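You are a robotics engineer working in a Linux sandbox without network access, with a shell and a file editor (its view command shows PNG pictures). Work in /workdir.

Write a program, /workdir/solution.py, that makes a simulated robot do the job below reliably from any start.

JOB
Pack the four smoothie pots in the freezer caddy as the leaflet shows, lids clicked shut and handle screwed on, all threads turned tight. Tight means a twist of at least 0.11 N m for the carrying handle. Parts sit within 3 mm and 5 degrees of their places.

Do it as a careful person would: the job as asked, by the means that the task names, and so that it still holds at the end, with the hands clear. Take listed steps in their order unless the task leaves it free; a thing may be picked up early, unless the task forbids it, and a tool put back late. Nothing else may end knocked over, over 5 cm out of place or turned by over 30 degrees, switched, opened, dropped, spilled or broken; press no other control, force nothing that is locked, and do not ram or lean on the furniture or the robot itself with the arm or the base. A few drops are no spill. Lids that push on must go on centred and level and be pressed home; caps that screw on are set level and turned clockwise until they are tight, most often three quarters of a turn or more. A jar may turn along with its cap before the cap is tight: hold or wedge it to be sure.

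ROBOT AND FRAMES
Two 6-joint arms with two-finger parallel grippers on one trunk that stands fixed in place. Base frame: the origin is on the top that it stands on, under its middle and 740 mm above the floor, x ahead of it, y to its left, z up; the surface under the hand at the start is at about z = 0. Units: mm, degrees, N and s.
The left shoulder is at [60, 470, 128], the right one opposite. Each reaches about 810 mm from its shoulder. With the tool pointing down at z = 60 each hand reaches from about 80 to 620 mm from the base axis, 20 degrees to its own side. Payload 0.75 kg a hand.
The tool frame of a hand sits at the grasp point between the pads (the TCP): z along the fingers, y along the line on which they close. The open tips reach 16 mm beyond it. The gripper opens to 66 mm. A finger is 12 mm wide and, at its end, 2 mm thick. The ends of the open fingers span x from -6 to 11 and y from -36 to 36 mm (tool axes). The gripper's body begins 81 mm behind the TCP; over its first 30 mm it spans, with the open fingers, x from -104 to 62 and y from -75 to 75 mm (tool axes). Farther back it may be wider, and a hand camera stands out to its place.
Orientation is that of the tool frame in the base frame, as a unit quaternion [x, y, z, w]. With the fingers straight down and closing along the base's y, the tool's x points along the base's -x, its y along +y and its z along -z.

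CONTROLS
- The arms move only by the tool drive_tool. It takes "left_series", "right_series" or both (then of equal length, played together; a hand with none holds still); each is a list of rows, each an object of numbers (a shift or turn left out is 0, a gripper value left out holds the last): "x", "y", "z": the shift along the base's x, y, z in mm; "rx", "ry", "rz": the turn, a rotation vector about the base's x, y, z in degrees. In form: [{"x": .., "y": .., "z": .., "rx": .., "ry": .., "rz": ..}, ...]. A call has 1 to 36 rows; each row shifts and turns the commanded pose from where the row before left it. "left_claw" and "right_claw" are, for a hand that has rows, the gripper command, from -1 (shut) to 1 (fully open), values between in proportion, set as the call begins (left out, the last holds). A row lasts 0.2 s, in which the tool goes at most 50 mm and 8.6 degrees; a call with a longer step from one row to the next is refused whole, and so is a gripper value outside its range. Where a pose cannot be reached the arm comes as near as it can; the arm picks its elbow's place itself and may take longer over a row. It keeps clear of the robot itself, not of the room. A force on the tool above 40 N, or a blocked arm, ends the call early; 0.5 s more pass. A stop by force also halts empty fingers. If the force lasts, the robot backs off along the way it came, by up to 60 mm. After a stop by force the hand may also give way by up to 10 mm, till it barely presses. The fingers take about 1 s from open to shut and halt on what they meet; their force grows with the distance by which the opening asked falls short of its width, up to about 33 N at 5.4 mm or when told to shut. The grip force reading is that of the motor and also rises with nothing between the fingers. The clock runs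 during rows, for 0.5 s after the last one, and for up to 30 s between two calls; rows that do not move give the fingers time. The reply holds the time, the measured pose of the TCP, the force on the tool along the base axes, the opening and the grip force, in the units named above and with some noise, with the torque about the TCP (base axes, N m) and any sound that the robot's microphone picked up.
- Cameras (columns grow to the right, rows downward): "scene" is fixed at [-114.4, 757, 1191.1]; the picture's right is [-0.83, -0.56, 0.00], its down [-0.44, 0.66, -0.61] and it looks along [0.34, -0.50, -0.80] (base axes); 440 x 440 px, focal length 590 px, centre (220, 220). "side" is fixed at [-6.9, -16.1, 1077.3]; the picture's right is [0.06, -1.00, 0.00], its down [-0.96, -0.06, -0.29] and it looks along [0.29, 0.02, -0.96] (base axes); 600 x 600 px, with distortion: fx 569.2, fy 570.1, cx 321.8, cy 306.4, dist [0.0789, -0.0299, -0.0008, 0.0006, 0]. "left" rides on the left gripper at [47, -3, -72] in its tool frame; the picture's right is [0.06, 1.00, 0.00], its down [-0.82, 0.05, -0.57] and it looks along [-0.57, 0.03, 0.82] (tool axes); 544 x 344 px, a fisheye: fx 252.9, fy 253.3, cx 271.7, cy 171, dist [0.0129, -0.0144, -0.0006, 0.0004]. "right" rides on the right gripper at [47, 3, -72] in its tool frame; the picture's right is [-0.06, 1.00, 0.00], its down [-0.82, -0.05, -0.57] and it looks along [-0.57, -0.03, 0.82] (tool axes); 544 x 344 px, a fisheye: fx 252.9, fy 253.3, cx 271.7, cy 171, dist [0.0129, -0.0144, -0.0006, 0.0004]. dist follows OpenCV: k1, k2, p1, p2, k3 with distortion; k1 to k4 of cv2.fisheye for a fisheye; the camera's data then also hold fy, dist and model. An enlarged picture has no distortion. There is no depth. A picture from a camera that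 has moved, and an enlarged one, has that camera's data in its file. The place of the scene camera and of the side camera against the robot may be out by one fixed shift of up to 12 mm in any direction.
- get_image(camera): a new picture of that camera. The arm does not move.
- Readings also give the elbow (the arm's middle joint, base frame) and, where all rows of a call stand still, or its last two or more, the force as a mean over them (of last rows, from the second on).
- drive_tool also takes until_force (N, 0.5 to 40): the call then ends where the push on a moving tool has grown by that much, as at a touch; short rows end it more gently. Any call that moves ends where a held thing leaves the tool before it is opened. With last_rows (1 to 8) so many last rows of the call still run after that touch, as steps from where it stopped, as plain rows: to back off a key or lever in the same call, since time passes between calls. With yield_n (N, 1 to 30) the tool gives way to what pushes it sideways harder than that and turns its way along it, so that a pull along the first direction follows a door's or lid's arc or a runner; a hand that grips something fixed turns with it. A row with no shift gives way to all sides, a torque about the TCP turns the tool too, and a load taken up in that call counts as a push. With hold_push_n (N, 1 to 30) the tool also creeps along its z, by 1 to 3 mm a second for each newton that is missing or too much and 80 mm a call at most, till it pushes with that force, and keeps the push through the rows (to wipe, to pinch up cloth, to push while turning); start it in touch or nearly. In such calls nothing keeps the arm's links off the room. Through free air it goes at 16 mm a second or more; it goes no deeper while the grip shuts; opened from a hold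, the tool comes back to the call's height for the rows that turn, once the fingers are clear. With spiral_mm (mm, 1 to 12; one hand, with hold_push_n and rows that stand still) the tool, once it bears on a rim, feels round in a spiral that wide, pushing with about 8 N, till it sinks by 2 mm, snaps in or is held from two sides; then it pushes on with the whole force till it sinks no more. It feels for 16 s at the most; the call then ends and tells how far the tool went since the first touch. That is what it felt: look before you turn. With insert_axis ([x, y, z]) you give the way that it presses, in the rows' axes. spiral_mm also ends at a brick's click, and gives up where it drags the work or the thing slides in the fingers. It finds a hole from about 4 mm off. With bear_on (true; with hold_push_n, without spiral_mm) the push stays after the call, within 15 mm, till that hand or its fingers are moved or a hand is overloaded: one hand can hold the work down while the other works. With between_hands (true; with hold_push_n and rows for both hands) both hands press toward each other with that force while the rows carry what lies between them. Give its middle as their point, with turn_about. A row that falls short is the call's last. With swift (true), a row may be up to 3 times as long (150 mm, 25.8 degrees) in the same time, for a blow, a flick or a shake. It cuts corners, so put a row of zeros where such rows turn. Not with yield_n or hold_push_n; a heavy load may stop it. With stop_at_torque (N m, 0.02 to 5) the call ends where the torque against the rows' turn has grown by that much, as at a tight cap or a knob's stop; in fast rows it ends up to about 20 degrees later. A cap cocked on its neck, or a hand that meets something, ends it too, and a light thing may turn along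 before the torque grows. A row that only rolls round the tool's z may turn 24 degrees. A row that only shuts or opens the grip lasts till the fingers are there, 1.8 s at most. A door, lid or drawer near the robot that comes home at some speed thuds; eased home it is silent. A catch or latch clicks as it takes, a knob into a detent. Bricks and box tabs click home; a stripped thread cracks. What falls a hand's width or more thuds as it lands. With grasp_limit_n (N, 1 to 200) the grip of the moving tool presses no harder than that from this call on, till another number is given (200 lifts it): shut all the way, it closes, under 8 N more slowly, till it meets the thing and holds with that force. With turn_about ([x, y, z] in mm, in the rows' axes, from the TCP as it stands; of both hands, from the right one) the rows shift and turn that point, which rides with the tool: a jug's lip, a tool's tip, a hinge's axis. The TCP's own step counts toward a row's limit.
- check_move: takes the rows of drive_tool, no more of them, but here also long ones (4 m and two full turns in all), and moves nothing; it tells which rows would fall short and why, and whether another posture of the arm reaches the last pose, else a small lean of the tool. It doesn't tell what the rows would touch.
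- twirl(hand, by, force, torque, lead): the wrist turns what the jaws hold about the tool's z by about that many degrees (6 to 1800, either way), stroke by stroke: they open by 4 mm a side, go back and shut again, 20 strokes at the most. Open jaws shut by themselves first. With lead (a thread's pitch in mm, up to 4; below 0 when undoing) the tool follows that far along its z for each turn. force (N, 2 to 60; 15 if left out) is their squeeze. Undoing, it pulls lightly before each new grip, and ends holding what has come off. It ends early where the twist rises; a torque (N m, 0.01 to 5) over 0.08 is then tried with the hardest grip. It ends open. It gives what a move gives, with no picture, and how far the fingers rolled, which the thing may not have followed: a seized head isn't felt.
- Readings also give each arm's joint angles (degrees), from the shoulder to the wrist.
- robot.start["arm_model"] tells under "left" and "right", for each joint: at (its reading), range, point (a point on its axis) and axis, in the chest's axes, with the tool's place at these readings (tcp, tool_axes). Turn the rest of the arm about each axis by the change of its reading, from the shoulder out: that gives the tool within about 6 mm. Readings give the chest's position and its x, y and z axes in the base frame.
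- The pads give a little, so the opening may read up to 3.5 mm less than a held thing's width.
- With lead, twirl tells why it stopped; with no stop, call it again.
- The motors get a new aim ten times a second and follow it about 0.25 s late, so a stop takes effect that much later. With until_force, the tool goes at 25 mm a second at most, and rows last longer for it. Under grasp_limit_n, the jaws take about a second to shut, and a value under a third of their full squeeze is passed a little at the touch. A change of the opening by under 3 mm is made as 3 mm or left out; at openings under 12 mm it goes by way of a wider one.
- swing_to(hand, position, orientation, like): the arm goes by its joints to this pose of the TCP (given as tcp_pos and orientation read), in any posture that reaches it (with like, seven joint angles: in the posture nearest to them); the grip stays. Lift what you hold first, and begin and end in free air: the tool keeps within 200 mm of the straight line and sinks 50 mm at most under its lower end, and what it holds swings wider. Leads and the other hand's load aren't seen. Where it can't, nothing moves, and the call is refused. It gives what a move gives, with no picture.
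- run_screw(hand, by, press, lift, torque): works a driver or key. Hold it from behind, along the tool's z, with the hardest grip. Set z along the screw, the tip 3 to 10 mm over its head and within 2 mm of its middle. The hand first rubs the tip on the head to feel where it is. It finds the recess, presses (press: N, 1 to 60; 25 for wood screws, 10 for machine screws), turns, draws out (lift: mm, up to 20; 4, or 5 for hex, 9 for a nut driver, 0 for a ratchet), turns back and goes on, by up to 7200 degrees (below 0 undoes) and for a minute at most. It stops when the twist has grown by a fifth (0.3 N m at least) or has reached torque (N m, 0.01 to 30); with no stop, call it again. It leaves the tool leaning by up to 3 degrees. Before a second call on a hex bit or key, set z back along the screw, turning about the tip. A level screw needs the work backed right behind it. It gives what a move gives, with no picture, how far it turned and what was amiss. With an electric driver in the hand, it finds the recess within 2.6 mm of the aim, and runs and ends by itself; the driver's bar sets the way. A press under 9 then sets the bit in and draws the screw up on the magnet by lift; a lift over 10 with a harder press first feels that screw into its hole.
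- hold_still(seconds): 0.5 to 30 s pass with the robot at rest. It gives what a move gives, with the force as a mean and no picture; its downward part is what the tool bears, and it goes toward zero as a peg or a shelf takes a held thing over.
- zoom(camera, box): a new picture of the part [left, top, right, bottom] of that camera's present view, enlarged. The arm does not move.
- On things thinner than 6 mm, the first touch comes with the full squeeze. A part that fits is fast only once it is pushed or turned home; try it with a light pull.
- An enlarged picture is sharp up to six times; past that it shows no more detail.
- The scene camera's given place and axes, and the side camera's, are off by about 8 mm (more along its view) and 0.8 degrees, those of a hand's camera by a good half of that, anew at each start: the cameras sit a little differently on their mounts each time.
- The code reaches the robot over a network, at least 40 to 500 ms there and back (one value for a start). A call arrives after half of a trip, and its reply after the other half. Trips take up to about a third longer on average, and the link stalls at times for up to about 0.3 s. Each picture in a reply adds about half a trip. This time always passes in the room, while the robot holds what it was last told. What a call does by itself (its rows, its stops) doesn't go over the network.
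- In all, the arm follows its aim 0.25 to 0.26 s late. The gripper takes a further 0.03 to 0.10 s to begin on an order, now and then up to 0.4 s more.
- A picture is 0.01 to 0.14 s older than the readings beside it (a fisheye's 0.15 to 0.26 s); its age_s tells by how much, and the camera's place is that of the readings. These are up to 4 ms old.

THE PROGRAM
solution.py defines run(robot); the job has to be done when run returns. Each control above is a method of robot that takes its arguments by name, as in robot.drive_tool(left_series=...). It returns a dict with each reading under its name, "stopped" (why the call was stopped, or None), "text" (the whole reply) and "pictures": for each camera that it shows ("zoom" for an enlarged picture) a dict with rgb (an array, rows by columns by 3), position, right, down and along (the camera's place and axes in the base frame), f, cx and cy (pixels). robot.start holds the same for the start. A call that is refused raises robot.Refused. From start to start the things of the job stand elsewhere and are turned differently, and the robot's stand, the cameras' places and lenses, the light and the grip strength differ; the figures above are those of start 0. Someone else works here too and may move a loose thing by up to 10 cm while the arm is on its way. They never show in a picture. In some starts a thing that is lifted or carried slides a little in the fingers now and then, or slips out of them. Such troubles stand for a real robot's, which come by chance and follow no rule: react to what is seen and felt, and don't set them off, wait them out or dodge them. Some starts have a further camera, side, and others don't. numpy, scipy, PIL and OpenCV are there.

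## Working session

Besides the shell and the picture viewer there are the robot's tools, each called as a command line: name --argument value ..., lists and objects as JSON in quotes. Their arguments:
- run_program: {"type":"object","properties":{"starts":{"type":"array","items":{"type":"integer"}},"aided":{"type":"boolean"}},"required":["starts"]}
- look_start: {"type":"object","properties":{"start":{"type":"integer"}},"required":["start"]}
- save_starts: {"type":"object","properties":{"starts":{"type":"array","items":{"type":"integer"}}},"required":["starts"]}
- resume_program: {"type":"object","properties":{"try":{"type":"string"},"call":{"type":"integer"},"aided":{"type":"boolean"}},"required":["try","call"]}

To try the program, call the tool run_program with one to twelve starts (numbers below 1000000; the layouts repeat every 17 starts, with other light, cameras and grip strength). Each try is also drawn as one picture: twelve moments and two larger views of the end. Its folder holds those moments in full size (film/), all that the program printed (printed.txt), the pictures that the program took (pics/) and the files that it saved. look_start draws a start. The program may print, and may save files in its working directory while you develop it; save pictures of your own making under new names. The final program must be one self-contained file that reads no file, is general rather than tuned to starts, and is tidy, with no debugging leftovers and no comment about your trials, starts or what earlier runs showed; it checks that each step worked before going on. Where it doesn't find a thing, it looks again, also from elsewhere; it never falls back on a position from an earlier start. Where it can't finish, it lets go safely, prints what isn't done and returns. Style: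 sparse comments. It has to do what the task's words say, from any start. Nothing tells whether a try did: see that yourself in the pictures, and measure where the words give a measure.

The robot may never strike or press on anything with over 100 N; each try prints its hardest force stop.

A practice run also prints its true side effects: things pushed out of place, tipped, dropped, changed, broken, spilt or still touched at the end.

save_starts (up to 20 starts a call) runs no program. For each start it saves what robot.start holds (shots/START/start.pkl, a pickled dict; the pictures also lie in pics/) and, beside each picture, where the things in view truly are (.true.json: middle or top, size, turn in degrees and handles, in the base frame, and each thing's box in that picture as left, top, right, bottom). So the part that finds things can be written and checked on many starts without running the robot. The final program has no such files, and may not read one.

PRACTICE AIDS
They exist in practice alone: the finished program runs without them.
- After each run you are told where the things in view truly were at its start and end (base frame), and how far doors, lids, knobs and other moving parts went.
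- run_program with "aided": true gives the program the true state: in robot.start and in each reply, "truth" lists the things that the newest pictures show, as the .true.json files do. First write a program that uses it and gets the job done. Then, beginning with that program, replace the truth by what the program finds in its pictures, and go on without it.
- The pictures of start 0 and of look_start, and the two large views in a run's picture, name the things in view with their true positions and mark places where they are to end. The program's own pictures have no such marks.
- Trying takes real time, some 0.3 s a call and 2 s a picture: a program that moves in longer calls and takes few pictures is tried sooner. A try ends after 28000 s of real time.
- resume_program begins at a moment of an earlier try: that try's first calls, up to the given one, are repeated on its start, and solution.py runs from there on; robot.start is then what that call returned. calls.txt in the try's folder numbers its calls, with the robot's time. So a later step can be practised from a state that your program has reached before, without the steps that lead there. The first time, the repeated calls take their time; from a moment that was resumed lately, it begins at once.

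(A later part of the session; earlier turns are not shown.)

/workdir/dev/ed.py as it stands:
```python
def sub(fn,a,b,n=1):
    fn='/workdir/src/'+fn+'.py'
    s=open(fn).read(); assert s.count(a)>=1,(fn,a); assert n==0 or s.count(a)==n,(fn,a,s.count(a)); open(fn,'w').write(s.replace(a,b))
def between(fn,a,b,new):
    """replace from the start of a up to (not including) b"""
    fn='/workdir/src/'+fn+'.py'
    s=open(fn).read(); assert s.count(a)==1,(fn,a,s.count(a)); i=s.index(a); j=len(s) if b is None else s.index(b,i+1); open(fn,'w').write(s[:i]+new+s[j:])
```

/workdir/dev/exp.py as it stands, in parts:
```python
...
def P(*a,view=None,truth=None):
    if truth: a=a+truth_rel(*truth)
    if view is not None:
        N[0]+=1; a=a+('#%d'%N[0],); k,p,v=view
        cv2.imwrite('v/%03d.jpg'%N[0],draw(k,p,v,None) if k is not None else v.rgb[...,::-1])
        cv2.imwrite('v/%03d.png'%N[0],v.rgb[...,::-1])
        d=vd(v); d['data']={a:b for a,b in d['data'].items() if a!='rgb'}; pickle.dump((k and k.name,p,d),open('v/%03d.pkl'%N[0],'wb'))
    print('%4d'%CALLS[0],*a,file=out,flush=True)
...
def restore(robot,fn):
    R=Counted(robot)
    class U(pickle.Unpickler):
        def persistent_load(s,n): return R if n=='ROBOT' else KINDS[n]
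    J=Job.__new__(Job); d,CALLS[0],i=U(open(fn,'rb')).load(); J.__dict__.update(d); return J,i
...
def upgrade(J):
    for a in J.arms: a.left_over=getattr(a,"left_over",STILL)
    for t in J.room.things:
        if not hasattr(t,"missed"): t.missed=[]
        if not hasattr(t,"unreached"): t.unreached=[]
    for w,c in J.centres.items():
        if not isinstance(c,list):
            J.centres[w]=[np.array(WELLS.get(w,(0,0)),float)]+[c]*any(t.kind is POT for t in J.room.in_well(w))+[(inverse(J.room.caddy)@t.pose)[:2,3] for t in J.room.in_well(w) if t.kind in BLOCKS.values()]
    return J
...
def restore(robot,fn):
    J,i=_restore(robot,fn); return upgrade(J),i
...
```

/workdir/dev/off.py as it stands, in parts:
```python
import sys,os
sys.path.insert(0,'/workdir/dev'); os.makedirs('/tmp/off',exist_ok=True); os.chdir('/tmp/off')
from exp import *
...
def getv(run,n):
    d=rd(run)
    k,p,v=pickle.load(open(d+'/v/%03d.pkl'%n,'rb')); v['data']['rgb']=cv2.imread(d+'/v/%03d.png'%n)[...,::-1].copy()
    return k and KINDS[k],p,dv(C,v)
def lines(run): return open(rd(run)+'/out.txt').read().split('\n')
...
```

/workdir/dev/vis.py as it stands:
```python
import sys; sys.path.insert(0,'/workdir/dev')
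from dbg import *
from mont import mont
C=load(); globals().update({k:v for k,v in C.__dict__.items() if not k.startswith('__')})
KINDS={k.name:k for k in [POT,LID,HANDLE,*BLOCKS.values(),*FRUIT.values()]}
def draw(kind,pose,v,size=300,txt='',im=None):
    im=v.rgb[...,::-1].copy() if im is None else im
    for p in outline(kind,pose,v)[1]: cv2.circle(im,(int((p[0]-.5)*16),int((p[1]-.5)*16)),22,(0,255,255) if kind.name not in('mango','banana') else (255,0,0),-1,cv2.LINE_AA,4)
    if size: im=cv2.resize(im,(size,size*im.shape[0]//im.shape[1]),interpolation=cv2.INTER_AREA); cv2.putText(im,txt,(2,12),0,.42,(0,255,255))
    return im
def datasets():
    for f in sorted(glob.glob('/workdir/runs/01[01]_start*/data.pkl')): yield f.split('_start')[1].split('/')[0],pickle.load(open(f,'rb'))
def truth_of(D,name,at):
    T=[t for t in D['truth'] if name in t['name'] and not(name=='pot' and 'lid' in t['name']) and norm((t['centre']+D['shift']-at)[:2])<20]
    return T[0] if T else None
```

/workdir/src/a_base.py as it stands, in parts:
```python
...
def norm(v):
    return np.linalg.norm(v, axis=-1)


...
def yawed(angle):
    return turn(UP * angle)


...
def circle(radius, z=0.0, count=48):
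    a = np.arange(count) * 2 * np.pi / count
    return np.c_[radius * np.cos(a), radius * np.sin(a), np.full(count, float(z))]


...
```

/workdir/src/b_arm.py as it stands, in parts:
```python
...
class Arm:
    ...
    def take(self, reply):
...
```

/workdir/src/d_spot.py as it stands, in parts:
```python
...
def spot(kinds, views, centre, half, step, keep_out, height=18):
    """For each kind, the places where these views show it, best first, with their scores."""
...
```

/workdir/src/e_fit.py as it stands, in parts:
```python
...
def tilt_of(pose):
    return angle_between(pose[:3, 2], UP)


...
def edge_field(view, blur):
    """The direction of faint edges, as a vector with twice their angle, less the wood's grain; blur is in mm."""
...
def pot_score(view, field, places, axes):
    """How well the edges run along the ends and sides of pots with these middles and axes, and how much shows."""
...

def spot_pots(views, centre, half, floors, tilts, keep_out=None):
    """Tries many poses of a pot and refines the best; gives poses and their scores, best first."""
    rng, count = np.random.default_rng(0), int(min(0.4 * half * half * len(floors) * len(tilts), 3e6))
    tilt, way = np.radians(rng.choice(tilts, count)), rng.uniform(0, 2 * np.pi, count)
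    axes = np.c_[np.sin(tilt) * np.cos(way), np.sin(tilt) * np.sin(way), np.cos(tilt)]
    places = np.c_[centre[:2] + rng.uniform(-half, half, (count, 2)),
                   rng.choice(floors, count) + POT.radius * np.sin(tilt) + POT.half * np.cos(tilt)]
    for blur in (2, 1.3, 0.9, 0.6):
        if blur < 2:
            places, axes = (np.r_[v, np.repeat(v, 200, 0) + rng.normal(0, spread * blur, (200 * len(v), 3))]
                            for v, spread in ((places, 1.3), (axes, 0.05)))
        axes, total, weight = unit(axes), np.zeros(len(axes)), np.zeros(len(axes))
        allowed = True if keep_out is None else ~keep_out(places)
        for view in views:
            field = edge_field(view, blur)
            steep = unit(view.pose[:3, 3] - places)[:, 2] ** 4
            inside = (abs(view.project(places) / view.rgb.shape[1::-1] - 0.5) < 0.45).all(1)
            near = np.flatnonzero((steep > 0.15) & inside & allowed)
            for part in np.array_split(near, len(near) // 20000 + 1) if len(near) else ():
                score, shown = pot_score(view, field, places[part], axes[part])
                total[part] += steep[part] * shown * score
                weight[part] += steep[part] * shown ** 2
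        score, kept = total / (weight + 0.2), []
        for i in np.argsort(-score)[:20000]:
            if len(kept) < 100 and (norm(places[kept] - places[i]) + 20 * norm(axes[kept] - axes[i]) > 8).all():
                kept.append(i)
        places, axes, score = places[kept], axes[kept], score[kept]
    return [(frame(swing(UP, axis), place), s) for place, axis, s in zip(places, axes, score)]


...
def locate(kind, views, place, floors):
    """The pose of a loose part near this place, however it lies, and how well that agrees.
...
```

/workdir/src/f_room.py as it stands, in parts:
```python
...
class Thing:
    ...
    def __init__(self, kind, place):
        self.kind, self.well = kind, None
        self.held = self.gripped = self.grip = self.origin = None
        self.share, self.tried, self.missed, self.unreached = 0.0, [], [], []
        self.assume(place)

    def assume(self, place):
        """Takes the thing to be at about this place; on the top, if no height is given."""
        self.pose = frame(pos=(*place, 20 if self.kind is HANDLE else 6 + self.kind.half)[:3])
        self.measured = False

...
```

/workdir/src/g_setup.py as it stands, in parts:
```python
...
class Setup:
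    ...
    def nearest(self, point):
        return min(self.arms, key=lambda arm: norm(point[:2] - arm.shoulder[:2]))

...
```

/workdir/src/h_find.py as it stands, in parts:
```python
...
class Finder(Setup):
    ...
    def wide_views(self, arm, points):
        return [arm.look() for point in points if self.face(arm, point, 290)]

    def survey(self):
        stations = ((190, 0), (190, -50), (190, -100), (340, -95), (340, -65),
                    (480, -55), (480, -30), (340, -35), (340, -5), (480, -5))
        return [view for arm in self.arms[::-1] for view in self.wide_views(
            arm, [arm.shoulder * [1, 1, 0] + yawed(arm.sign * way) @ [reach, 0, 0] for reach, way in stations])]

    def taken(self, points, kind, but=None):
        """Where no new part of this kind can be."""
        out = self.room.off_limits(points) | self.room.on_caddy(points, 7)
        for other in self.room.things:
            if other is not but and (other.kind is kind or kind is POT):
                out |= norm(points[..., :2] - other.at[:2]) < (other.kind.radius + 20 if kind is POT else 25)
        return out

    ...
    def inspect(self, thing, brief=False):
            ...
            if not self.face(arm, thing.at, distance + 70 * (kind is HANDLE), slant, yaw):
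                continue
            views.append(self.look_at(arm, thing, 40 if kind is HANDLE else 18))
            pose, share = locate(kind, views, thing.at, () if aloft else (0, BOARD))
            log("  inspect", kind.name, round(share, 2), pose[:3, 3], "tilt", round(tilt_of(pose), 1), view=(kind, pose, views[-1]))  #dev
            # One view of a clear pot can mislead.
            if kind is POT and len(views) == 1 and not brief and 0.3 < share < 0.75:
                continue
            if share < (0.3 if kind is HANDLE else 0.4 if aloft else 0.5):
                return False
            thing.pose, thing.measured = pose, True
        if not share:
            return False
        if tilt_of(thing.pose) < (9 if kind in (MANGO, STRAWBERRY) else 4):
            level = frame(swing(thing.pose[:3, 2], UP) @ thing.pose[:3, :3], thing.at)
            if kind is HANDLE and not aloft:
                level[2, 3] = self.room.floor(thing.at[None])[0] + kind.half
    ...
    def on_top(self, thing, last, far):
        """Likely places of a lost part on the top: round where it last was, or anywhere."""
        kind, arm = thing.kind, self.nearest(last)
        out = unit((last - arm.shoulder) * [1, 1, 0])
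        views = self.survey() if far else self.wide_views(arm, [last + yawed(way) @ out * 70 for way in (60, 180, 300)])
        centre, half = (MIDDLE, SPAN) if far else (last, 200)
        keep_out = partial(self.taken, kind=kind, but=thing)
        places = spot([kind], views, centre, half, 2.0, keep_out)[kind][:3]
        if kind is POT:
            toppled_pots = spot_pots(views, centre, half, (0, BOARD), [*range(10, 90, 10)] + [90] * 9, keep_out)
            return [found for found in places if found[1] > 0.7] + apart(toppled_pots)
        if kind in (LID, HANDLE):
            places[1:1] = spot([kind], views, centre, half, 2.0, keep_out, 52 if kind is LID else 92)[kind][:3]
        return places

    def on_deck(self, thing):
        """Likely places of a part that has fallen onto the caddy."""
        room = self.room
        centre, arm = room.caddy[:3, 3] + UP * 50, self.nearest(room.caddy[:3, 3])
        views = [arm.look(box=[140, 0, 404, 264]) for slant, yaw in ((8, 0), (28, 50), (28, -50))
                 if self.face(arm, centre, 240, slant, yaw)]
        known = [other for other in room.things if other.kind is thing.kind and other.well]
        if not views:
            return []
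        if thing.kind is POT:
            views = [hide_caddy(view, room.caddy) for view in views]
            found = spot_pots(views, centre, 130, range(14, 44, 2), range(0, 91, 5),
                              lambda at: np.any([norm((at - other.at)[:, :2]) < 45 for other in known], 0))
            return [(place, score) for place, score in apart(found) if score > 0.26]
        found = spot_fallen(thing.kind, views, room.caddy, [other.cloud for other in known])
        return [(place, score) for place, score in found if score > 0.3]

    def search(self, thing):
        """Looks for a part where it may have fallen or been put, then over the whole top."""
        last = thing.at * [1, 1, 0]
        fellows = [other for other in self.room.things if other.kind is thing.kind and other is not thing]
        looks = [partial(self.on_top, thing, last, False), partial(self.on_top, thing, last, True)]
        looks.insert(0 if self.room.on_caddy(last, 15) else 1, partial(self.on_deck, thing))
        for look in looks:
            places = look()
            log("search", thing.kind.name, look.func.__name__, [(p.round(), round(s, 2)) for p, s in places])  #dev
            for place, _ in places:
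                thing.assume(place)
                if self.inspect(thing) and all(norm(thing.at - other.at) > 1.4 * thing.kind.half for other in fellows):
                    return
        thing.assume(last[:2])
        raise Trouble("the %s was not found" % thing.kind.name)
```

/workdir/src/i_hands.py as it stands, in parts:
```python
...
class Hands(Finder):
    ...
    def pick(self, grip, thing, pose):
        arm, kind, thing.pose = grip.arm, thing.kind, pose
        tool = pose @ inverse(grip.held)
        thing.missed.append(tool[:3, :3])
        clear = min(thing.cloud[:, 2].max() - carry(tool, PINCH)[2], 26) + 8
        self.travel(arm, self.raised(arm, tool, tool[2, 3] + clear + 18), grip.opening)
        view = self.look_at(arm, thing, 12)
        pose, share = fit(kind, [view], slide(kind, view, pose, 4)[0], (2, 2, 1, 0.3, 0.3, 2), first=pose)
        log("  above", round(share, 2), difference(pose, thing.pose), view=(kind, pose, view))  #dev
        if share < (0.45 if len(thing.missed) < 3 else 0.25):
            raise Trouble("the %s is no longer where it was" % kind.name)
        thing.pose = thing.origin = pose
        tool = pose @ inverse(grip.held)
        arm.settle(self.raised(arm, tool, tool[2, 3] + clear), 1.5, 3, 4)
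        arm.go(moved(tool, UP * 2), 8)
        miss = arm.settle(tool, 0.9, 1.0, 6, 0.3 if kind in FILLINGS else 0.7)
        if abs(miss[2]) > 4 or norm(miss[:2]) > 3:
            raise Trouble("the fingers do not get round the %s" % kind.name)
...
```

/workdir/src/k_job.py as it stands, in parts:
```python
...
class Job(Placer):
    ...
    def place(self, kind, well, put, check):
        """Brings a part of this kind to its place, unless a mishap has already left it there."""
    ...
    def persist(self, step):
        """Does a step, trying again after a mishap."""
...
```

```bash
cd /workdir/dev; cat > /tmp/t4.py <<'E'
import sys,re; sys.path.insert(0,'/workdir/dev')
from off import *
from multiprocessing import Pool
cv2.setNumThreads(1)
jobs=[]
for run in [(50,130)]+[(51,s) for s in (103,104,105,107,109,130)]:
    L=[l for l in lines(run) if 'spot_pots' not in l]
    for i,l in enumerate(L):
        if 'inspect pot' in l and 'inspect pot' in L[i-1] and (run[0]==50 or 'DROP' in L[i-2] or run[1]==109 and int(l.split()[0])>240 and int(l.split()[0])%8==1):
            n=[int(x.split('#')[1]) for x in (L[i-1],l)]
            if run[0]==50 and n[0] not in(3,5,7,9,11): continue
            jobs.append((run,n,[float(x.split()[3]) for x in (L[i-1],l)]))
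def one(j):
    run,n,old=j
    (k,p0,v0),(k,p1,v1)=getv(run,n[0]),getv(run,n[1])
    aloft=p1[2,3]>55
    pose,share=locate(POT,[v0,v1],p1[:3,3]+[4,-3,0],() if aloft else (0,BOARD))
    sc=[pot_score(v,edge_field(v,0.6),pose[None,:3,3],pose[None,:3,2]) for v in (v0,v1)]
    return '%s %s old %s new %.2f d %.1f tilt %.0f/%.0f score %.2f %s'%(run,n,old,share,norm((pose-p1)[:3,3]),tilt_of(pose),tilt_of(p1),sum(s[0] for s,_ in sc)/sum(w[0] for _,w in sc),np.array(sc).ravel().round(2))
with Pool(2) as p:
    for r in p.imap(one,jobs): print(r)
E
export OMP_NUM_THREADS=1 OPENBLAS_NUM_THREADS=1; time python /tmp/t4.py
```

```text
(50, 130) [3, 4] old [0.41, 0.33] new 0.37 d 19.7 tilt 65/65 score 0.07 [0.1  1.   0.03 0.92]
(50, 130) [5, 6] old [0.45, 0.3] new 0.33 d 15.0 tilt 61/100 score 0.06 [0.08 1.   0.04 1.  ]
(50, 130) [7, 8] old [0.56, 0.44] new 0.44 d 0.8 tilt 84/84 score 0.20 [0.25 1.   0.16 1.  ]
(50, 130) [9, 10] old [0.44, 0.45] new 0.35 d 16.7 tilt 83/87 score 0.22 [0.32 1.   0.12 1.  ]
(50, 130) [11, 12] old [0.45, 0.33] new 0.35 d 2.9 tilt 80/89 score 0.11 [0.23 1.   0.   1.  ]
(51, 103) [10, 11] old [0.72, 0.65] new 0.66 d 0.1 tilt 90/90 score 0.39 [0.44 1.   0.33 1.  ]
(51, 103) [16, 17] old [0.74, 0.64] new 0.64 d 0.1 tilt 90/90 score 0.39 [0.48 1.   0.3  1.  ]
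(51, 103) [22, 23] old [0.74, 0.61] new 0.62 d 0.0 tilt 76/76 score 0.34 [0.38 1.   0.3  1.  ]
(51, 103) [33, 34] old [0.69, 0.63] new 0.61 d 0.5 tilt 90/90 score 0.49 [0.51 1.   0.47 1.  ]
(51, 104) [12, 13] old [0.56, 0.46] new 0.52 d 3.1 tilt 89/90 score 0.39 [0.39 1.   0.4  1.  ]
(51, 104) [18, 19] old [0.78, 0.74] new 0.74 d 0.0 tilt 70/70 score 0.39 [0.4  1.   0.38 1.  ]
(51, 104) [24, 25] old [0.77, 0.75] new 0.76 d 0.0 tilt 12/12 score 0.30 [0.35 1.   0.25 1.  ]
(51, 104) [30, 31] old [0.69, 0.65] new 0.64 d 0.0 tilt 90/90 score 0.39 [0.43 1.   0.35 1.  ]
(51, 105) [10, 11] old [0.63, 0.68] new 0.68 d 0.1 tilt 68/68 score 0.34 [0.35 1.   0.33 1.  ]
(51, 105) [16, 17] old [0.54, 0.66] new 0.66 d 0.1 tilt 89/88 score 0.37 [0.42 1.   0.31 1.  ]
(51, 105) [22, 23] old [0.78, 0.73] new 0.73 d 0.0 tilt 13/13 score 0.38 [0.38 1.   0.38 1.  ]
(51, 105) [28, 29] old [0.65, 0.56] new 0.58 d 0.1 tilt 90/90 score 0.38 [0.42 1.   0.33 1.  ]
(51, 107) [10, 11] old [0.67, 0.67] new 0.66 d 0.1 tilt 89/89 score 0.37 [0.39 1.   0.35 1.  ]
(51, 107) [16, 17] old [0.53, 0.44] new 0.55 d 0.6 tilt 90/90 score 0.25 [0.26 1.   0.23 1.  ]
(51, 107) [22, 23] old [0.54, 0.6] new 0.62 d 0.1 tilt 90/90 score 0.43 [0.38 1.   0.48 1.  ]
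(51, 107) [28, 29] old [0.62, 0.63] new 0.64 d 0.1 tilt 90/90 score 0.46 [0.44 1.   0.47 1.  ]
(51, 109) [10, 11] old [0.71, 0.55] new 0.54 d 0.1 tilt 69/69 score 0.33 [0.32 1.   0.34 1.  ]
(51, 109) [16, 17] old [0.62, 0.63] new 0.65 d 0.0 tilt 90/90 score 0.37 [0.4  1.   0.34 1.  ]
(51, 109) [22, 23] old [0.67, 0.56] new 0.55 d 0.1 tilt 75/75 score 0.34 [0.36 1.   0.31 1.  ]
(51, 109) [34, 35] old [0.65, 0.5] new 0.51 d 0.2 tilt 180/180 score 0.37 [0.3  1.   0.43 1.  ]
(51, 130) [10, 11] old [0.73, 0.62] new 0.62 d 0.0 tilt 90/90 score 0.33 [0.39 1.   0.27 1.  ]
(51, 130) [16, 17] old [0.72, 0.65] new 0.66 d 0.0 tilt 90/90 score 0.45 [0.47 1.   0.42 1.  ]
(51, 130) [22, 23] old [0.8, 0.82] new 0.81 d 0.0 tilt 0/0 score 0.34 [0.33 1.   0.35 1.  ]
(51, 130) [28, 29] old [0.84, 0.81] new 0.80 d 0.1 tilt 1/1 score 0.39 [0.38 1.   0.4  1.  ]
real	0m39.515s
user	1m14.958s
sys	0m0.679s
```

```bash
cd /workdir/dev; python - <<'E'
from ed import *
sub('e_fit','''def spot_pots(''','''def pot_shows(views, pose):
    """Whether a pot's edges are plain to see at this pose."""
    scores = [pot_score(view, edge_field(view, 0.6), pose[None, :3, 3], pose[None, :3, 2])[0] for view in views]
    return np.mean(scores) > 0.28


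def spot_pots(''')
sub('h_find','''            if share < (0.3 if kind is HANDLE else 0.4 if aloft else 0.5):''','''            if share < (0.3 if kind is HANDLE else 0.4 if aloft or kind is POT and pot_shows(views, pose) else 0.5):''')
sub('i_hands','''        if share < (0.45 if len(thing.missed) < 3 else 0.25):''','''        if share < (0.25 if len(thing.missed) > 2 or kind is POT and pot_shows([view], pose) else 0.45):''')
between('h_find','    def survey(self):','    def taken(','''    def survey(self, again=0):
        """Views of the whole top, from other places each time again."""
        stations = np.array([(190, 0), (190, -50), (190, -100), (340, -95), (340, -65), (480, -55),
                             (480, -30), (340, -35), (340, -5), (480, -5)]) + (60 * (again % 2), 12 * (again % 3))
        return [view for arm in self.arms[::-1] for view in self.wide_views(
            arm, [arm.shoulder * [1, 1, 0] + yawed(arm.sign * way) @ [reach, 0, 0] for reach, way in stations])]

''')
between('h_find','''        kind, arm = thing.kind, self.nearest(last)
        out = unit''','        places = spot([kind], views, centre, half, 2.0, keep_out)[kind][:3]','''        kind, ring = thing.kind, last + circle(105, 0, 6) @ yawed(25 * thing.searches)
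        views = self.survey(thing.searches) if far else [view for arm in self.arms for view in self.wide_views(
            arm, [point for point in ring if self.nearest(point) is arm])]
        centre, half = (MIDDLE, SPAN) if far else (last, 220)

        def keep_out(points):
            in_vain = sum(norm(points[..., :2] - place[:2]) < 20 for place in thing.not_at)
            return self.taken(points, kind, thing) | (in_vain > 1)

''')
sub('h_find','''                    return
        thing.assume(last[:2])
''','''                    thing.not_at = []
                    return
                thing.not_at.append(place)
        thing.searches += 1
        thing.assume(last[:2])
''')
sub('h_find','if score > 0.26]','if score > 0.19]')
sub('f_room','''        self.share, self.tried, self.missed, self.unreached = 0.0, [], [], []
''','''        self.share, self.searches = 0.0, 0
        self.tried, self.missed, self.unreached, self.not_at = [], [], [], []
''')
s=open('exp.py').read()
s=s.replace('''        if not hasattr(t,"unreached"): t.unreached=[]
''','''        if not hasattr(t,"unreached"): t.unreached=[]
        if not hasattr(t,"not_at"): t.not_at=[]; t.searches=0
''')
open('exp.py','w').write(s)
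E
cat > sol_130b.py <<'E'
import sys; sys.path.insert(0,'/workdir/dev')
from exp import *
def run(robot):
    J,i=restore(robot,'/workdir/runs/050_start130/m.pkl')
    for a in J.arms: a.take(robot.start); a.aim=None
    J.active=J.arms[1]
    steps=list(J.steps())
    try: J.persist(steps[5][1])
    except Exception as e: P('FAILED',traceback.format_exc())
    P('end',J.doubts)
E
cp sol_130b.py ../solution.py
```

```text
(no output)
```

resume_program --try "047_start130" --call 266

```text
start 130: the program ran to its end; ended at 712 s after 88 calls; force stops 0; side effects: none; picture: runs/052_start130/film.png
truly, at the start (base frame, mm): freezer caddy middle [372.0, -41.0, 24.0], turned -95.0 degrees; freezer pot middle [424.0, 225.0, 39.0], turned 117.0 degrees; frozen spinach block middle [290.0, -241.0, 19.0], turned 136.0 degrees; banana chunk middle [431.0, -272.0, 20.0], turned 6.0 degrees; freezer pot middle [413.0, 136.0, 39.0], turned -90.0 degrees; frozen carrot block middle [469.0, -200.0, 19.0], turned 96.0 degrees; mango cube middle [191.0, -218.0, 11.0], turned -92.0 degrees; freezer pot middle [350.0, 220.0, 39.0], turned -90.0 degrees; frozen raspberry block middle [241.0, -326.0, 19.0], turned 109.0 degrees; hulled strawberry middle [324.0, -370.0, 22.0], turned 169.0 degrees; freezer pot middle [323.0, 121.0, 39.0], turned 9.0 degrees; frozen blueberry block middle [481.0, -344.0, 16.0], turned 8.0 degrees; kiwi chunk middle [351.0, -238.0, 17.0], turned -9.0 degrees; pot lid middle [350.0, 310.0, 14.0], turned -90.0 degrees; pot lid middle [249.0, 344.0, 14.0], turned -10.0 degrees; pot lid middle [128.0, 268.0, 6.0], turned 75.0 degrees
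truly, at the end (base frame, mm): freezer caddy middle [372.0, -41.0, 24.0], turned -95.0 degrees; freezer pot middle [325.0, -81.0, 45.0], turned -120.0 degrees; frozen spinach block middle [290.0, -241.0, 19.0], turned 136.0 degrees; banana chunk middle [431.0, -272.0, 20.0], turned 6.0 degrees; freezer pot middle [420.0, -1.0, 45.0], turned -80.0 degrees; frozen carrot block middle [469.0, -200.0, 19.0], turned 96.0 degrees; mango cube middle [191.0, -218.0, 11.0], turned -92.0 degrees; freezer pot middle [333.0, 6.0, 45.0], turned -169.0 degrees; frozen raspberry block middle [241.0, -326.0, 19.0], turned 109.0 degrees; hulled strawberry middle [324.0, -370.0, 22.0], turned 169.0 degrees; freezer pot middle [412.0, -88.0, 45.0], turned -9.0 degrees; frozen blueberry block middle [481.0, -344.0, 16.0], turned 8.0 degrees; kiwi chunk middle [351.0, -238.0, 17.0], turned -9.0 degrees; pot lid middle [350.0, 310.0, 14.0], turned -90.0 degrees; pot lid middle [249.0, 344.0, 14.0], turned -10.0 degrees; pot lid middle [128.0, 268.0, 6.0], turned 75.0 degrees
```

```bash
cd /workdir; cut -c1-220 runs/052_start130/out.txt | grep -v "  caddy"; cat dev/brief.py | head -30; cat dev/ends.py
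```

```text
  81   seated pot 0.2 [0.55 1.08 0.05] tilt 2.2 yaw 0.0 right None #1
  87 search pot on_deck [(array([421.,  80.,  54.]), np.float64(0.23)), (array([327., -79.,  43.]), np.float64(0.22)), (array([391.,  86.,  49.]), np.float64(0.2))]
  91   inspect pot 0.74 [408.65  84.84  32.98] tilt 72.1 #2
  93   inspect pot 0.66 [408.81  84.82  33.27] tilt 72.1 #3
  93 plan pot direct 3.8179895447338987 ('left', 24) relay 3.5046127509360576 ('left', -16, array([105. ,  70. ,  30.2]), np.float64(0.00011459665254114654))
  96   above 0.82 [-0.86 -0.06 -0.09 -0.03  0.01 -0.29] #4
 103   gripped [-0.3   0.52  0.14 -0.51  0.66 -0.35] w 52.2 [  29.64   28.39  104.48   75.91   50.01 -120.6 ]
 104   reference 0.8 [-0.66  0.   -0.11  0.4  -0.4   0.18] #5
 109   in hand 0.86 w 52.2 [ 0.86 -0.    0.44  0.32  0.09  0.14] #6
 115   set down [ 1.02 -0.84 -2.28 -0.24 -0.46  0.56] [ 75.43  17.9  101.29  17.31  65.19  73.5 ]
 121   inspect pot 0.87 [104.21  71.08  32.23] tilt 0.7 #7
 125   inspect pot 0.84 [104.22  70.91  32.26] tilt 0.7 #8
 125 plan pot direct 1.0657384762113442 ('right', 0) relay inf False
 128   above 0.85 [ 0.39  0.15 -2.75 -0.02 -0.15  0.2 ] #9
 134   gripped [ 0.17 -0.51 -0.26 -0.26  0.16 -0.01] w 51.1 [84.22 43.61 56.11  1.51 81.7  57.3 ]
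 135   reference 0.57 [-0.29  0.02 -0.02  0.15 -0.06  0.04] #10
 138   in hand 0.51 w 51.1 [ 0.01 -0.09  0.05 -0.08 -0.09 -0.03] #11
 138   load at [-1.71 -1.37 78.82]
 141   in hand 0.56 w 51.1 [-0.01 -0.09  0.07  0.09 -0.09 -0.01] #12
 141   load at [-0.29 -0.59 25.79]
 141   lined up [ 0.63 -0.47 -0.79  0.23  0.25 -0.42] [54.93 25.82 79.11  1.21 76.35 17.6 ]
 146   in hand 0.57 w 51.1 [-0.04  0.    0.08 -0.12 -0.25 -0.02] #13
 146   load at [-0.76 -0.25 17.78]
 146   pot down 18.154445447757737 [  0.37  -0.88 -17.35  -0.13   0.53   0.05]
 148   in hand 0.55 w 51.1 [ 0.04 -0.    0.09 -0.15 -0.09 -0.02] #14
 148   load at [-0.66  0.37 25.64]
 150   in hand 0.54 w 51.1 [ 0.04 -0.02  0.08 -0.07 -0.03 -0.04] #15
 150   load at [-0.61  0.35 25.66]
 152   in hand 0.53 w 51.1 [ 0.04 -0.02  0.08 -0.09 -0.07 -0.02] #16
 152   load at [-0.55  0.38 25.76]
 152   lined up [-0.26 -0.52 -0.75 -0.05  0.44  0.01] [54.92 25.74 79.26  1.01 75.97 18.1 ]
 156   in hand 0.61 w 51.1 [ 0.04 -0.07  0.06 -0.04 -0.07  0.09] #17
 156   load at [-0.17 -0.19 13.49]
 156   pot down 13.55575762330163 [  0.35  -0.39 -13.37   0.37   0.04   0.28]
 158   pot down 8 [-0.11  0.7  -6.14  0.66 -0.32  0.01]
 159   pot down 1.5 [-0.02  1.08 -0.8   0.35 -0.02 -0.06]
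 166   seated pot 0.65 [-0.56  0.2  -0.43] tilt 0.5 yaw -0.0 right 0 #18
 166 end []
import sys,glob,re
for d in sorted(glob.glob('/workdir/runs/%03d_*'%int(sys.argv[1]))):
    if len(sys.argv)>2 and not d.endswith('start'+sys.argv[2]): continue
    print('#####',d)
    for l in open(d+'/out.txt'):
        if re.search(r'TROUBLE|FAILED|SLID|stack|nudge|seated (pot|lid|handle)|end |search|tighten|text|Error|STEP 2[23]|plan.*relay [-\d]|calibrated',l) and 'heard: snap' not in l and 'stops so far' not in l: print(l.rstrip()[:170])
import numpy as np
def report(n,cad,yaw,things):
    c,s=np.cos(np.radians(yaw)),np.sin(np.radians(yaw)); R=np.array([[c,-s],[s,c]]); out=[]
    for w,at in dict(green=(-44,44),orange=(44,44),pink=(-44,-44),purple=(44,-44)).items():
        p=cad+R@at; T=[np.array(t,float) for t in things if np.linalg.norm(t-p)<15]
        out.append('%s well %.1f pairs %.1f'%(w,max(np.linalg.norm(t-p) for t in T),max(np.linalg.norm(a-b) for a in T for b in T)))
    print(n,' | '.join(out))
if __name__=='__main__':
    report(122,(348,46),-90,[(304,2),(390,90),(391,91),(392,2),(392,2),(392,0),(303,90),(302,91),(301,90),(391,91),(304,4),(305,4)])
    report(124,(209,7),178,[(255,50),(252,-38),(252,-39),(164,-34),(164,-34),(163,-35),(167,53),(255,48),(255,47),(252,-38),(167,53),(167,54)])
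    report(126,(373,-49),-96,[(325,-89),(421,-11),(421,-10),(412,-100),(414,-100),(334,0),(333,-1),(333,-1),(412,-98),(325,-90),(325,-91)])
```

```bash
cd /workdir; head -c 900 shots/130/pics/000_scene.true.json; echo; sed -n 75,350p src/b_arm.py
```

```text
{"time_s": 0.0, "things": [{"name": "freezer caddy", "centre": [372.0, -41.0, 24.0], "size": [190.0, 190.0, 48.0], "yaw": -95.0, "tilt": 0, "foot_top_z": [0.0, 48.0], "box": [191, 198, 276, 259]}, {"name": "freezer pot", "centre": [424.0, 225.0, 39.0], "size": [53.0, 53.0, 62.0], "yaw": 117.0, "tilt": 0, "foot_top_z": [8.0, 70.0], "box": [200, 159, 214, 179]}, {"name": "frozen spinach block", "centre": [290.0, -241.0, 19.0], "size": [41.0, 41.0, 22.0], "yaw": 136.0, "tilt": 0, "foot_top_z": [8.0, 30.0], "box": [232, 277, 248, 293]}, {"name": "banana chunk", "centre": [431.0, -272.0, 20.0], "size": [28.0, 28.0, 24.0], "yaw": 6.0, "tilt": 0, "foot_top_z": [8.0, 32.0], "box": [286, 268, 297, 281]}, {"name": "freezer pot", "centre": [413.0, 136.0, 39.0], "size": [53.0, 53.0, 62.0], "yaw": -90.0, "tilt": 0, "foot_top_z": [8.0, 70.0]}, {"name": "frozen carrot block", "centre": [469.0, -200.0, 
    def pose(self):
        return self.true_pose(self.q)

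    def azimuth(self, point):
        return bearing(point[:2] - self.shoulder[:2])

    def posed(self, point, yaw=0.0, lean=0.0):
        """A tool pose with the fingers leaning outward, turned by yaw from the arm's plane."""
        return frame(yawed(self.azimuth(np.asarray(point)) + yaw) @ turn([0, -lean, 0]) @ DOWN, point)

    def rough_joints(self, pose):
        wrist = carry(pose, WRIST) - self.shoulder
        upper, fore, span = norm(self.points[2] - self.shoulder), norm(self.points[4] - self.points[2]), norm(wrist)
        lift, bend = (np.degrees(np.arccos(np.clip((a * a + span * span - b * b) / (2 * a * span), -1, 1)))
                      for a, b in ((upper, fore), (fore, upper)))
        q = np.zeros(6)
        q[:3] = -self.sign * bearing(wrist), angle_between(wrist, UP) - lift - CRANK, lift + bend + CRANK
        straight, _, axes = self.chain(q)
        roll, pitch, spin = np.sign((axes[3:] @ straight[:3, :3])[[0, 1, 2], [2, 1, 2]])
        rot = straight[:3, :3].T @ pose[:3, :3]
        q[3:] = (roll * bearing(pitch * rot[:2, 2]), angle_between(rot[:, 2], UP),
                 spin * bearing(pitch * rot[2, :2] * [-1, 1]))
        return q

    def shoulder_gap(self, pose):
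        """About how far the fingers stay from where the robot stops them short of its shoulder."""
        return norm(carry(pose, block([0], [-32, 32], [-28])) - (*self.shoulder[:2], 19)).min() - 153

    def solve(self, pose):
        """Joint readings at which the tool is truly at this pose, or None."""
        pose = pose @ inverse(self.flange)
        if norm(carry(pose, WRIST) - self.shoulder) > 598 or self.shoulder_gap(pose) < -3:
            return None
        q = self.rough_joints(pose)
        if q[4] < 12 or abs(q[3]) > 110:
            return None
        q = self.joints_for(pose, q)
        if q is None:
            return None
        q = q - self.offset
        return q if (q > self.limits[:, 0] + 6).all() and (q < self.limits[:, 1] - 6).all() else None

    def call(self, control, **arguments):
        try:
            return getattr(self.robot, control)(**arguments)
        except self.robot.Refused as refusal:
            self.aim = None
            raise Trouble("%s was refused: %s" % (control, refusal)) from None

    def take(self, reply):
        self.reply, self.at_rest = reply, False
        self.twist = reply[self.side + "_moment"][2]
        self.width = reply[self.side + "_width"]
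        self.force = np.array(reply[self.side + "_contact_force"])
        self.sounds += re.findall(r"heard: (.*)", reply.get("text", ""))
        q = np.array(reply[self.side + "_joint angles"])[JOINTS]
        pose, jac = self.jacobian(q)
        miss = reply[self.side + "_tcp_pos"] - pose[:3, 3]
        self.q = q + jac[:3].T @ np.linalg.solve(jac[:3] @ jac[:3].T + 25 * np.eye(3), miss)
        return reply

    def lag(self, q, heading):
        """How far the command must lead each joint that moves this way."""
        pose, points, _ = self.chain(q)
        out = unit(np.r_[points[4, :2] - self.shoulder[:2], 0])
        wrist = (points[4] - self.shoulder) @ out
        forearm = (points[4] - points[2]) @ out
        hand = (pose[:3, 3] - points[4]) @ out
        rising = np.array([0.2, 0.3 - 0.0011 * wrist, 0.1 - 0.0003 * forearm, 0.2, 0.15 - 0.0005 * hand, 0.15])
        falling = np.array([-0.2, -0.45 - 0.0046 * wrist, -0.3 - 0.0017 * forearm, -0.2, -0.25 - 0.002 * hand, -0.15])
        rising, falling = rising + self.trim[0], falling + self.trim[1]
        return (rising + falling) / 2 + heading * (rising - falling) / 2

    def drive(self, rows, claw=None, backing=False, **options):
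        # The robot rounds each row; what is left over is carried on, or the command would drift.
        sums = np.cumsum([self.left_over, *rows], 0)
        rounded = (sums / GRAIN).round() * GRAIN * (np.arange(len(sums)) > 0)[:, None]
        self.left_over = sums[-1] - rounded[-1]
        keys = ("x", "y", "z", "rx", "ry", "rz")
        options[self.side + "_series"] = [dict(zip(keys, row)) for row in np.diff(rounded, axis=0).round(2).tolist()]
        if claw is not None:
            options[self.side + "_claw"] = float(np.clip(2 * claw / OPEN - 1, -1, 1))
        stopped = self.take(self.call("drive_tool", **options))["stopped"]
        if stopped or "out of reach" in self.reply["text"]:
            self.aim = None
        if stopped and not ("stop_at_torque" in options and "torque" in stopped):
            raise Trouble("the %s arm was stopped: %s" % (self.side, stopped))
        if "meet the robot's body" in self.reply["text"] and not backing:
            self.back_out()
            raise Trouble("the %s arm came too near the robot's body" % self.side)

    def back_out(self):
        self.drive([np.r_[-8 * self.pose[:3, 2], 0, 0, 0]] * 4 + [STILL], backing=True)

    def jaws(self, width, **options):
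        self.drive([STILL], width, **options)
        self.drive([STILL] * 2)

    def anchor(self):
        """Gives the arm a known command where it stands; backs out first if that is too near the robot's body."""
        for backed in range(5):
            aim = self.q + self.lag(self.q, 0)
            pose = self.chain(aim)[0]
            try:
                self.take(self.call("swing_to", hand=self.side, position=pose[:3, 3].tolist(),
                                    orientation=Rotation.from_matrix(pose[:3, :3]).as_quat().tolist(),
                                    like=np.insert(aim, 2, 0).tolist()))
                self.aim = aim
                break
            except Trouble:
                self.back_out()
        if backed:
            raise Trouble("the %s arm came too near the robot's body" % self.side)

    def route(self, begin, goal, speed):
        """Joint waypoints, one for each row, to the joints goal; reach and height change evenly."""
        first, last = self.true_pose(begin), self.true_pose(goal)
        ends = [p[:3, 3] - self.shoulder for p in (first, last)]
        gap = difference(last, first)
        count = int(np.ceil(max(norm(gap[:3]) / speed, norm(gap[3:]) / 6, abs(goal - begin).max() / 6, 1)))
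        path = []
        for t in np.arange(1, count) / count:
            q = begin + t * (goal - begin)
            pose = self.true_pose(q)
            reach = norm(ends[0][:2]) * (1 - t) + norm(ends[1][:2]) * t
            pose[:2, 3] = self.shoulder[:2] + reach * unit(pose[:2, 3] - self.shoulder[:2])
            pose[2, 3] = first[2, 3] * (1 - t) + last[2, 3] * t
            better = self.solve(pose)
            path.append(q if better is None or abs(better - q).max() > 40 else better)
        return path + [goal]

    def command(self, aims, claw=None):
        """Sends the arm through these joint commands, a row or more for each."""
        if self.aim is None:
            self.anchor()
        rows, last = [], self.chain(self.aim)[0]
        for aim in aims:
            pose = self.chain(aim)[0]
            step = difference(pose, last)
            parts = int(max(norm(step[:3]) / 48, norm(step[3:]) / 8.4)) + 1
            rows += [step / parts] * parts
            last = pose
        self.aim = aims[-1]
        for i in range(0, len(rows), 36):
            self.drive(rows[i:i + 36], claw)

    def go(self, pose, speed=30.0, claw=None, rest=2):
        """Moves the tool to a true pose at about speed mm a row."""
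        goal = self.solve(pose)
        if goal is None:
            raise Trouble("a pose is out of the %s arm's reach" % self.side)
        self.go_joints(goal, speed, claw, rest)

    def go_joints(self, goal, speed, claw=None, rest=2):
        """Moves to these joint readings; goes on after a force stop that a nearly straight arm has brought about."""
        for left in (3, 2, 1, 0):
            try:
                return self.follow(goal, speed, claw, rest)
            except Trouble as trouble:
                if not left or "passed its limit" not in str(trouble) or self.q[2] > LEAST_BEND or self.blocked():
                    raise

    def blocked(self):
        return self.force[2] > 17

    def follow(self, goal, speed, claw, rest):
        """After the rest the command eases to where friction holds every joint still."""
        begin = previous = self.q
        aims, heading = [], np.zeros(6)
        for q in self.route(begin, goal, speed):
            heading = np.where(abs(q - previous) > 0.02, np.sign(q - previous), heading)
            aims.append(q + self.lag(q, heading))
            previous = q
        self.command(aims + aims[-1:] * rest + [goal + self.lag(goal, 0)] * (rest > 0), claw)
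        trace(self, begin, goal, aims[-1], heading)  #dev
        if rest and abs(goal - self.q).max() > 4:
            self.aim = None
        elif rest:
            miss = np.clip(goal - self.q, -0.6, 0.6) * (heading != 0) * (abs(goal - self.q) < 2)
            self.trim = np.clip(self.trim + miss * (0.1 + 0.12 * np.array([heading > 0, heading < 0])), -1.2, 1.2)

    def settle(self, pose, across, along, tries, level=0.7):
        """Corrects the pose till it is this close, moving as few joints as will do."""
        limits = np.array([across, across, along, level, level, 1.5])
        for left in range(tries, -1, -1):
            miss = difference(pose, self.pose)
            if norm(miss[:2]) < across and (abs(miss) < limits).all() or not left or miss[2] < -1 and self.blocked():
                return miss
            jac = self.jacobian(self.q)[1] / limits[:, None]
            for moving in FEWEST_FIRST:
                step = np.linalg.lstsq(jac * moving, miss / limits, rcond=1e-6)[0]
                rest = miss / limits - jac @ step
                if norm(rest[:2]) < 0.6 and abs(rest).max() < 0.9:
                    break
            if abs(step).max() > 4:
                self.go(pose, 8)
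            else:
                self.go_joints(self.q + step, 8)

    def unstick(self):
        """Brings the joints back into the range in which poses can be solved."""
        if self.solve(self.pose) is None:
            q = np.clip(self.q, self.limits[:, 0] + 10, self.limits[:, 1] - 10)
            q[3:5] = np.clip(q[3:5], (-105, 15), (105, 115))
            self.go_joints(q, 10)

    def bear_down(self, q, force):
        """Leads the joints beyond q, where the fingertips touch, so that they press straight down."""
        pose, points, axes = self.chain(q)
        lead = np.cross(axes, carry(pose, [0, 0, TIP]) - points) @ -UP * force / 1000 / STIFFNESS
        aim = q + lead + self.lag(q, np.clip(lead / [0.5, 0.1, 0.1, 0.5, 0.5, 0.5], -1, 1))
        self.command(list(np.linspace(aim if self.aim is None else self.aim, aim, 5)[1:]) + [aim] * 2)

    def roll(self, by, step, rest=0, **options):
        """Turns the last joint alone, clockwise about the tool's z; tells whether it went all the way."""
        count = int(np.ceil(abs(by) / step))
        axis = self.chain(self.q if self.aim is None else self.aim)[0][:3, 2]
        rows = [np.r_[0, 0, 0, axis * by / count]] * count + [STILL] * rest
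        for i in range(0, len(rows), 36):
            self.drive(rows[i:i + 36], **options)
            if self.reply["stopped"]:
                return False
        if self.aim is not None:
            self.aim = self.aim + np.eye(6)[5] * by * self.spin
        return True

    def look(self, points=None, box=None):
        """A picture from the hand camera, enlarged to these points or this box if given."""
        if points is not None:
            uv = View(self.lens, self.pose @ self.mount).project(points)
            size = np.array([2 * self.lens["cx"], 2 * self.lens["cy"]]).round() - 2
            side = np.clip(np.ptp(uv, axis=0).max() + 8, 60, size[1])
            corner = np.clip((uv.min(0) + uv.max(0) - side) / 2, 0, size - side)
            box = np.r_[corner, corner + side]
        if not self.at_rest:
            # A picture is older than the pose given with it.
            time.sleep(0.4)
            self.at_rest = True
        if box is None:
            picture = self.call("get_image", camera=self.side)["pictures"][self.side]
        else:
            picture = self.call("zoom", camera=self.side, box=[int(v) for v in box])["pictures"]["zoom"]
        q = self.joints_for(self.given_pose(picture) @ inverse(self.given_mount), self.q)
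        view = View(picture, None, None, self.width)
        view.q = self.q = self.q if q is None else q
        return self.placed(view)

    def placed(self, view):
        view.tool = self.true_pose(view.q)
        view.pose, view.cast = view.tool @ self.mount, self.cast
        return view

    def find_fingertips(self, views):
        """Sets the camera's place on the hand from where the open fingertips show."""
        bright = np.max([v.rgb.max(2) for v in views], 0).astype(np.float32)
        probe = View(views[0].data, self.mount)
        rays = []
        for side in (-1, 1):
            corner = np.array([6, side * (OPEN / 2 + 0.35), TIP])
            middle = probe.project(np.array([6.0, 0, TIP]))[0]
            dark = bright < 0.5 * np.median(bright[:40]) + 15
            dark[:, slice(int(middle), None) if side < 0 else slice(0, int(middle))] = False
            labels, _ = ndimage.label(ndimage.binary_opening(dark, iterations=1))
            sizes = np.bincount(labels.ravel())[1:]
            if not len(sizes):
                return False
            v, u = np.nonzero(labels == 1 + sizes.argmax())
            best = np.argsort(v + 0.45 * side * u)[:4]
            uv = np.array([u[best].mean(), v[best].mean()]) + 0.5
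            if norm(uv - probe.project(corner)) > 0.2 * probe.data["f"]:
                return False
            rays.append((self.mount[:3, :3] @ unit(probe.rays(uv)), corner))
        across = [np.eye(3) - np.outer(ray, ray) for ray, _ in rays]
        place = np.linalg.solve(sum(across), sum(a @ corner for a, (_, corner) in zip(across, rays)))
        self.mount = frame(self.mount[:3, :3], place)
        return True
```

```bash
cd /workdir; python - <<'E'
import glob,numpy as np,re
for d in sorted(glob.glob('runs/044_start*')):
    M={};F={}
    for l in open(d+'/out.txt'):
        w=l.split()
        if len(w)>6 and w[1] in('MID','FIN') and 'lid' not in w[2] and 'caddy' not in w[2] and 'handle' not in w[2]:
            (M if w[1]=='MID' else F)[(w[3],w[2].split('_')[-1] if 'pot' in w[2] or 'block' in w[2] else 'fruit')]=np.array(w[4:6],float)
        if 'STEP 14' in l: c=w[0]
    print(d[-3:],c,' '.join('%s.%s %.1f>%.1f(%.1f)'%(k[0][:2],k[1][0],np.linalg.norm(M[k]),np.linalg.norm(F[k]),np.linalg.norm(F[k]-M[k])) for k in M if k in F and np.linalg.norm(F[k]-M[k])>0.9))
E
ls runs/044_start103/*.pkl | head -30 | tr '\n' ' '; grep -n "STEP 14" -B22 runs/044_start103/out.txt | cut -c1-120 | tail -8; wc -l runs/044_start103/calls.txt; tail -1 runs/044_start103/out.txt
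```

```text
103 570 pu.p 1.6>0.7(2.0) gr.b 0.7>0.8(1.0) or.p 1.5>0.7(1.4) or.b 0.7>0.7(1.0) pi.p 2.2>1.6(1.0) pi.b 1.6>0.8(1.0) gr.p 0.7>0.7(1.0) pu.b 1.6>0.7(1.0) pu.f 1.5>2.1(2.0)
104 695 pu.p 0.3>1.0(1.0) gr.b 1.0>0.3(1.0) gr.f 1.2>1.2(2.0) pi.p 1.7>0.7(2.2) or.b 0.7>1.3(2.0) or.f 1.1>1.7(1.0) or.p 0.3>1.3(1.0) pi.b 1.3>0.7(2.0) pi.f 1.3>1.2(2.2) gr.p 1.0>1.1(2.0) pu.b 0.3>2.0(2.0) pu.f 1.0>2.0(1.0)
105 613 pu.p 1.0>1.9(2.9) gr.b 1.0>0.3(1.3) gr.f 1.4>0.8(1.2) or.b 0.0>1.1(1.1) or.f 1.0>1.9(1.1) pi.p 1.4>0.8(1.9) pi.b 1.0>2.2(1.8) pi.f 0.0>2.8(2.8) gr.p 1.0>0.3(1.3) pu.b 2.2>1.1(3.3) pu.f 1.0>1.9(2.9)
106 945 pu.p 1.0>1.3(2.2) gr.b 2.1>1.8(1.0) gr.f 2.1>2.7(1.0) or.b 0.2>1.2(1.0) or.f 0.2>1.2(1.0) pi.b 2.1>1.3(1.0) gr.p 0.8>1.3(1.0) pu.b 3.7>2.2(2.2) pu.f 6.2>4.9(2.2)
107 590 pi.p 0.7>0.7(1.4) gr.b 0.7>0.7(1.0) gr.f 0.7>1.6(2.2) or.p 0.7>0.7(1.0) or.b 0.7>1.5(2.0) or.f 1.6>1.5(2.2) pu.p 0.8>0.7(1.0) pi.f 0.8>0.7(1.4) gr.p 0.7>0.8(1.4) pu.b 1.6>1.6(1.0) pu.f 0.8>0.7(1.0)
108 676 or.p 1.3>1.6(2.8) gr.b 1.1>0.7(1.0) pi.p 0.9>0.7(1.4) or.b 1.2>1.4(1.4) or.f 1.2>0.4(1.0) pu.p 0.4>1.1(1.4) pi.b 0.4>0.7(1.0) pi.f 1.4>1.2(1.4) gr.p 0.7>1.3(1.0) pu.b 0.4>1.1(1.4) pu.f 0.4>1.3(1.4)
109 732 gr.b 0.9>0.4(1.0) gr.f 1.1>0.4(1.4) gr.p 0.4>1.8(1.4) or.b 1.6>0.7(2.2) or.f 1.4>1.3(2.2) pi.p 1.1>0.7(1.0) pi.b 1.1>0.4(1.4) pi.f 1.1>0.7(1.0) or.p 1.6>0.7(2.2) pu.b 1.1>2.0(1.0) pu.f 0.7>1.1(1.0)
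110 643 pu.p 1.0>0.0(1.0) gr.b 1.0>1.0(1.4) gr.f 1.4>2.0(1.4) or.b 1.0>0.0(1.0) or.f 1.4>2.0(1.4) pi.p 1.0>1.4(1.0) pi.f 2.0>1.4(1.4) gr.p 1.0>1.4(2.2)
111 599 pu.p 1.1>1.9(1.0) gr.b 1.8>0.8(2.2) gr.f 1.1>1.4(2.0) or.p 0.3>1.9(2.2) or.b 0.8>1.9(1.4) pi.p 0.8>0.3(1.0) pi.b 0.8>0.3(1.0) gr.p 0.8>0.8(1.4) pu.b 0.8>1.1(1.0)
112 748 pu.p 1.9>0.7(2.2) gr.b 1.2>0.4(1.0) gr.f 1.2>0.4(1.0) gr.p 1.2>1.4(1.4) or.b 0.9>0.4(1.0) or.f 0.7>1.2(1.4) pi.p 1.4>0.9(1.4) pi.b 2.5>2.3(1.4) pi.f 1.6>1.9(1.4) or.p 0.9>0.4(1.0) pu.b 2.0>1.1(1.0) pu.f 0.9>0.7(1.4)
113 748 
114 602 pu.p 0.3>1.1(1.4) gr.b 0.8>0.3(1.0) or.b 1.5>0.8(1.0) pi.p 0.3>0.8(1.0) pi.b 0.8>1.1(1.0) pi.f 1.1>1.8(1.4) or.p 0.3>0.8(1.0) pu.b 0.3>1.9(2.2) pu.f 0.3>1.9(2.2)
runs/044_start103/end.pkl runs/044_start103/s00.pkl runs/044_start103/s01.pkl runs/044_start103/s02.pkl runs/044_start103/s03.pkl runs/044_start103/s04.pkl runs/044_start103/s05.pkl runs/044_start103/s06.pkl runs/044_start103/s07.pkl runs/044_start103/s08.pkl runs/044_start103/s09.pkl runs/044_start103/s10.pkl runs/044_start103/s11.pkl runs/044_start103/s12.pkl runs/044_start103/s13.pkl runs/044_start103/s14.pkl runs/044_start103/s15.pkl runs/044_start103/s16.pkl runs/044_start103/s17.pkl runs/044_start103/s18.pkl runs/044_start103/s19.pkl runs/044_start103/s20.pkl runs/044_start103/s21.pkl runs/044_start103/s22.pkl runs/044_start103/s23.pkl 335- 570 MID hulled_strawberry pink -0.58 -0.47 54.0 -44.0 {'tilt': 0, 'foot_top_z': [40.0, 67.0]}
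336- 570 MID freezer_pot green -0.51 -0.42 45.0 -44.0 {'tilt': 0, 'foot_top_z': [14.0, 76.0]}
337- 570 MID frozen_blueberry_block purple -1.49 0.49 29.0 44.0 {'tilt': 0, 'foot_top_z': [18.0, 40.0]}
338- 570 MID kiwi_chunk purple -0.46 1.45 49.0 23.0 {'tilt': 0, 'foot_top_z': [40.0, 58.0]}
339- 570 MID pot_lid green -298.07 -40.06 14.0 -2.0 {'tilt': 0, 'foot_top_z': [8.0, 20.0]}
340- 570 MID pot_lid pink -368.99 -91.67 10.0 -40.0 {'tilt': 8, 'foot_top_z': [-1.0, 22.0]}
341- 570 MID pot_lid pink -183.47 -166.19 6.0 -23.0 {'tilt': 0, 'foot_top_z': [0.0, 12.0]}
342: 570 === STEP 14 lid on the green pot t=942 real 1023
882 runs/044_start103/calls.txt
 882 end []
```

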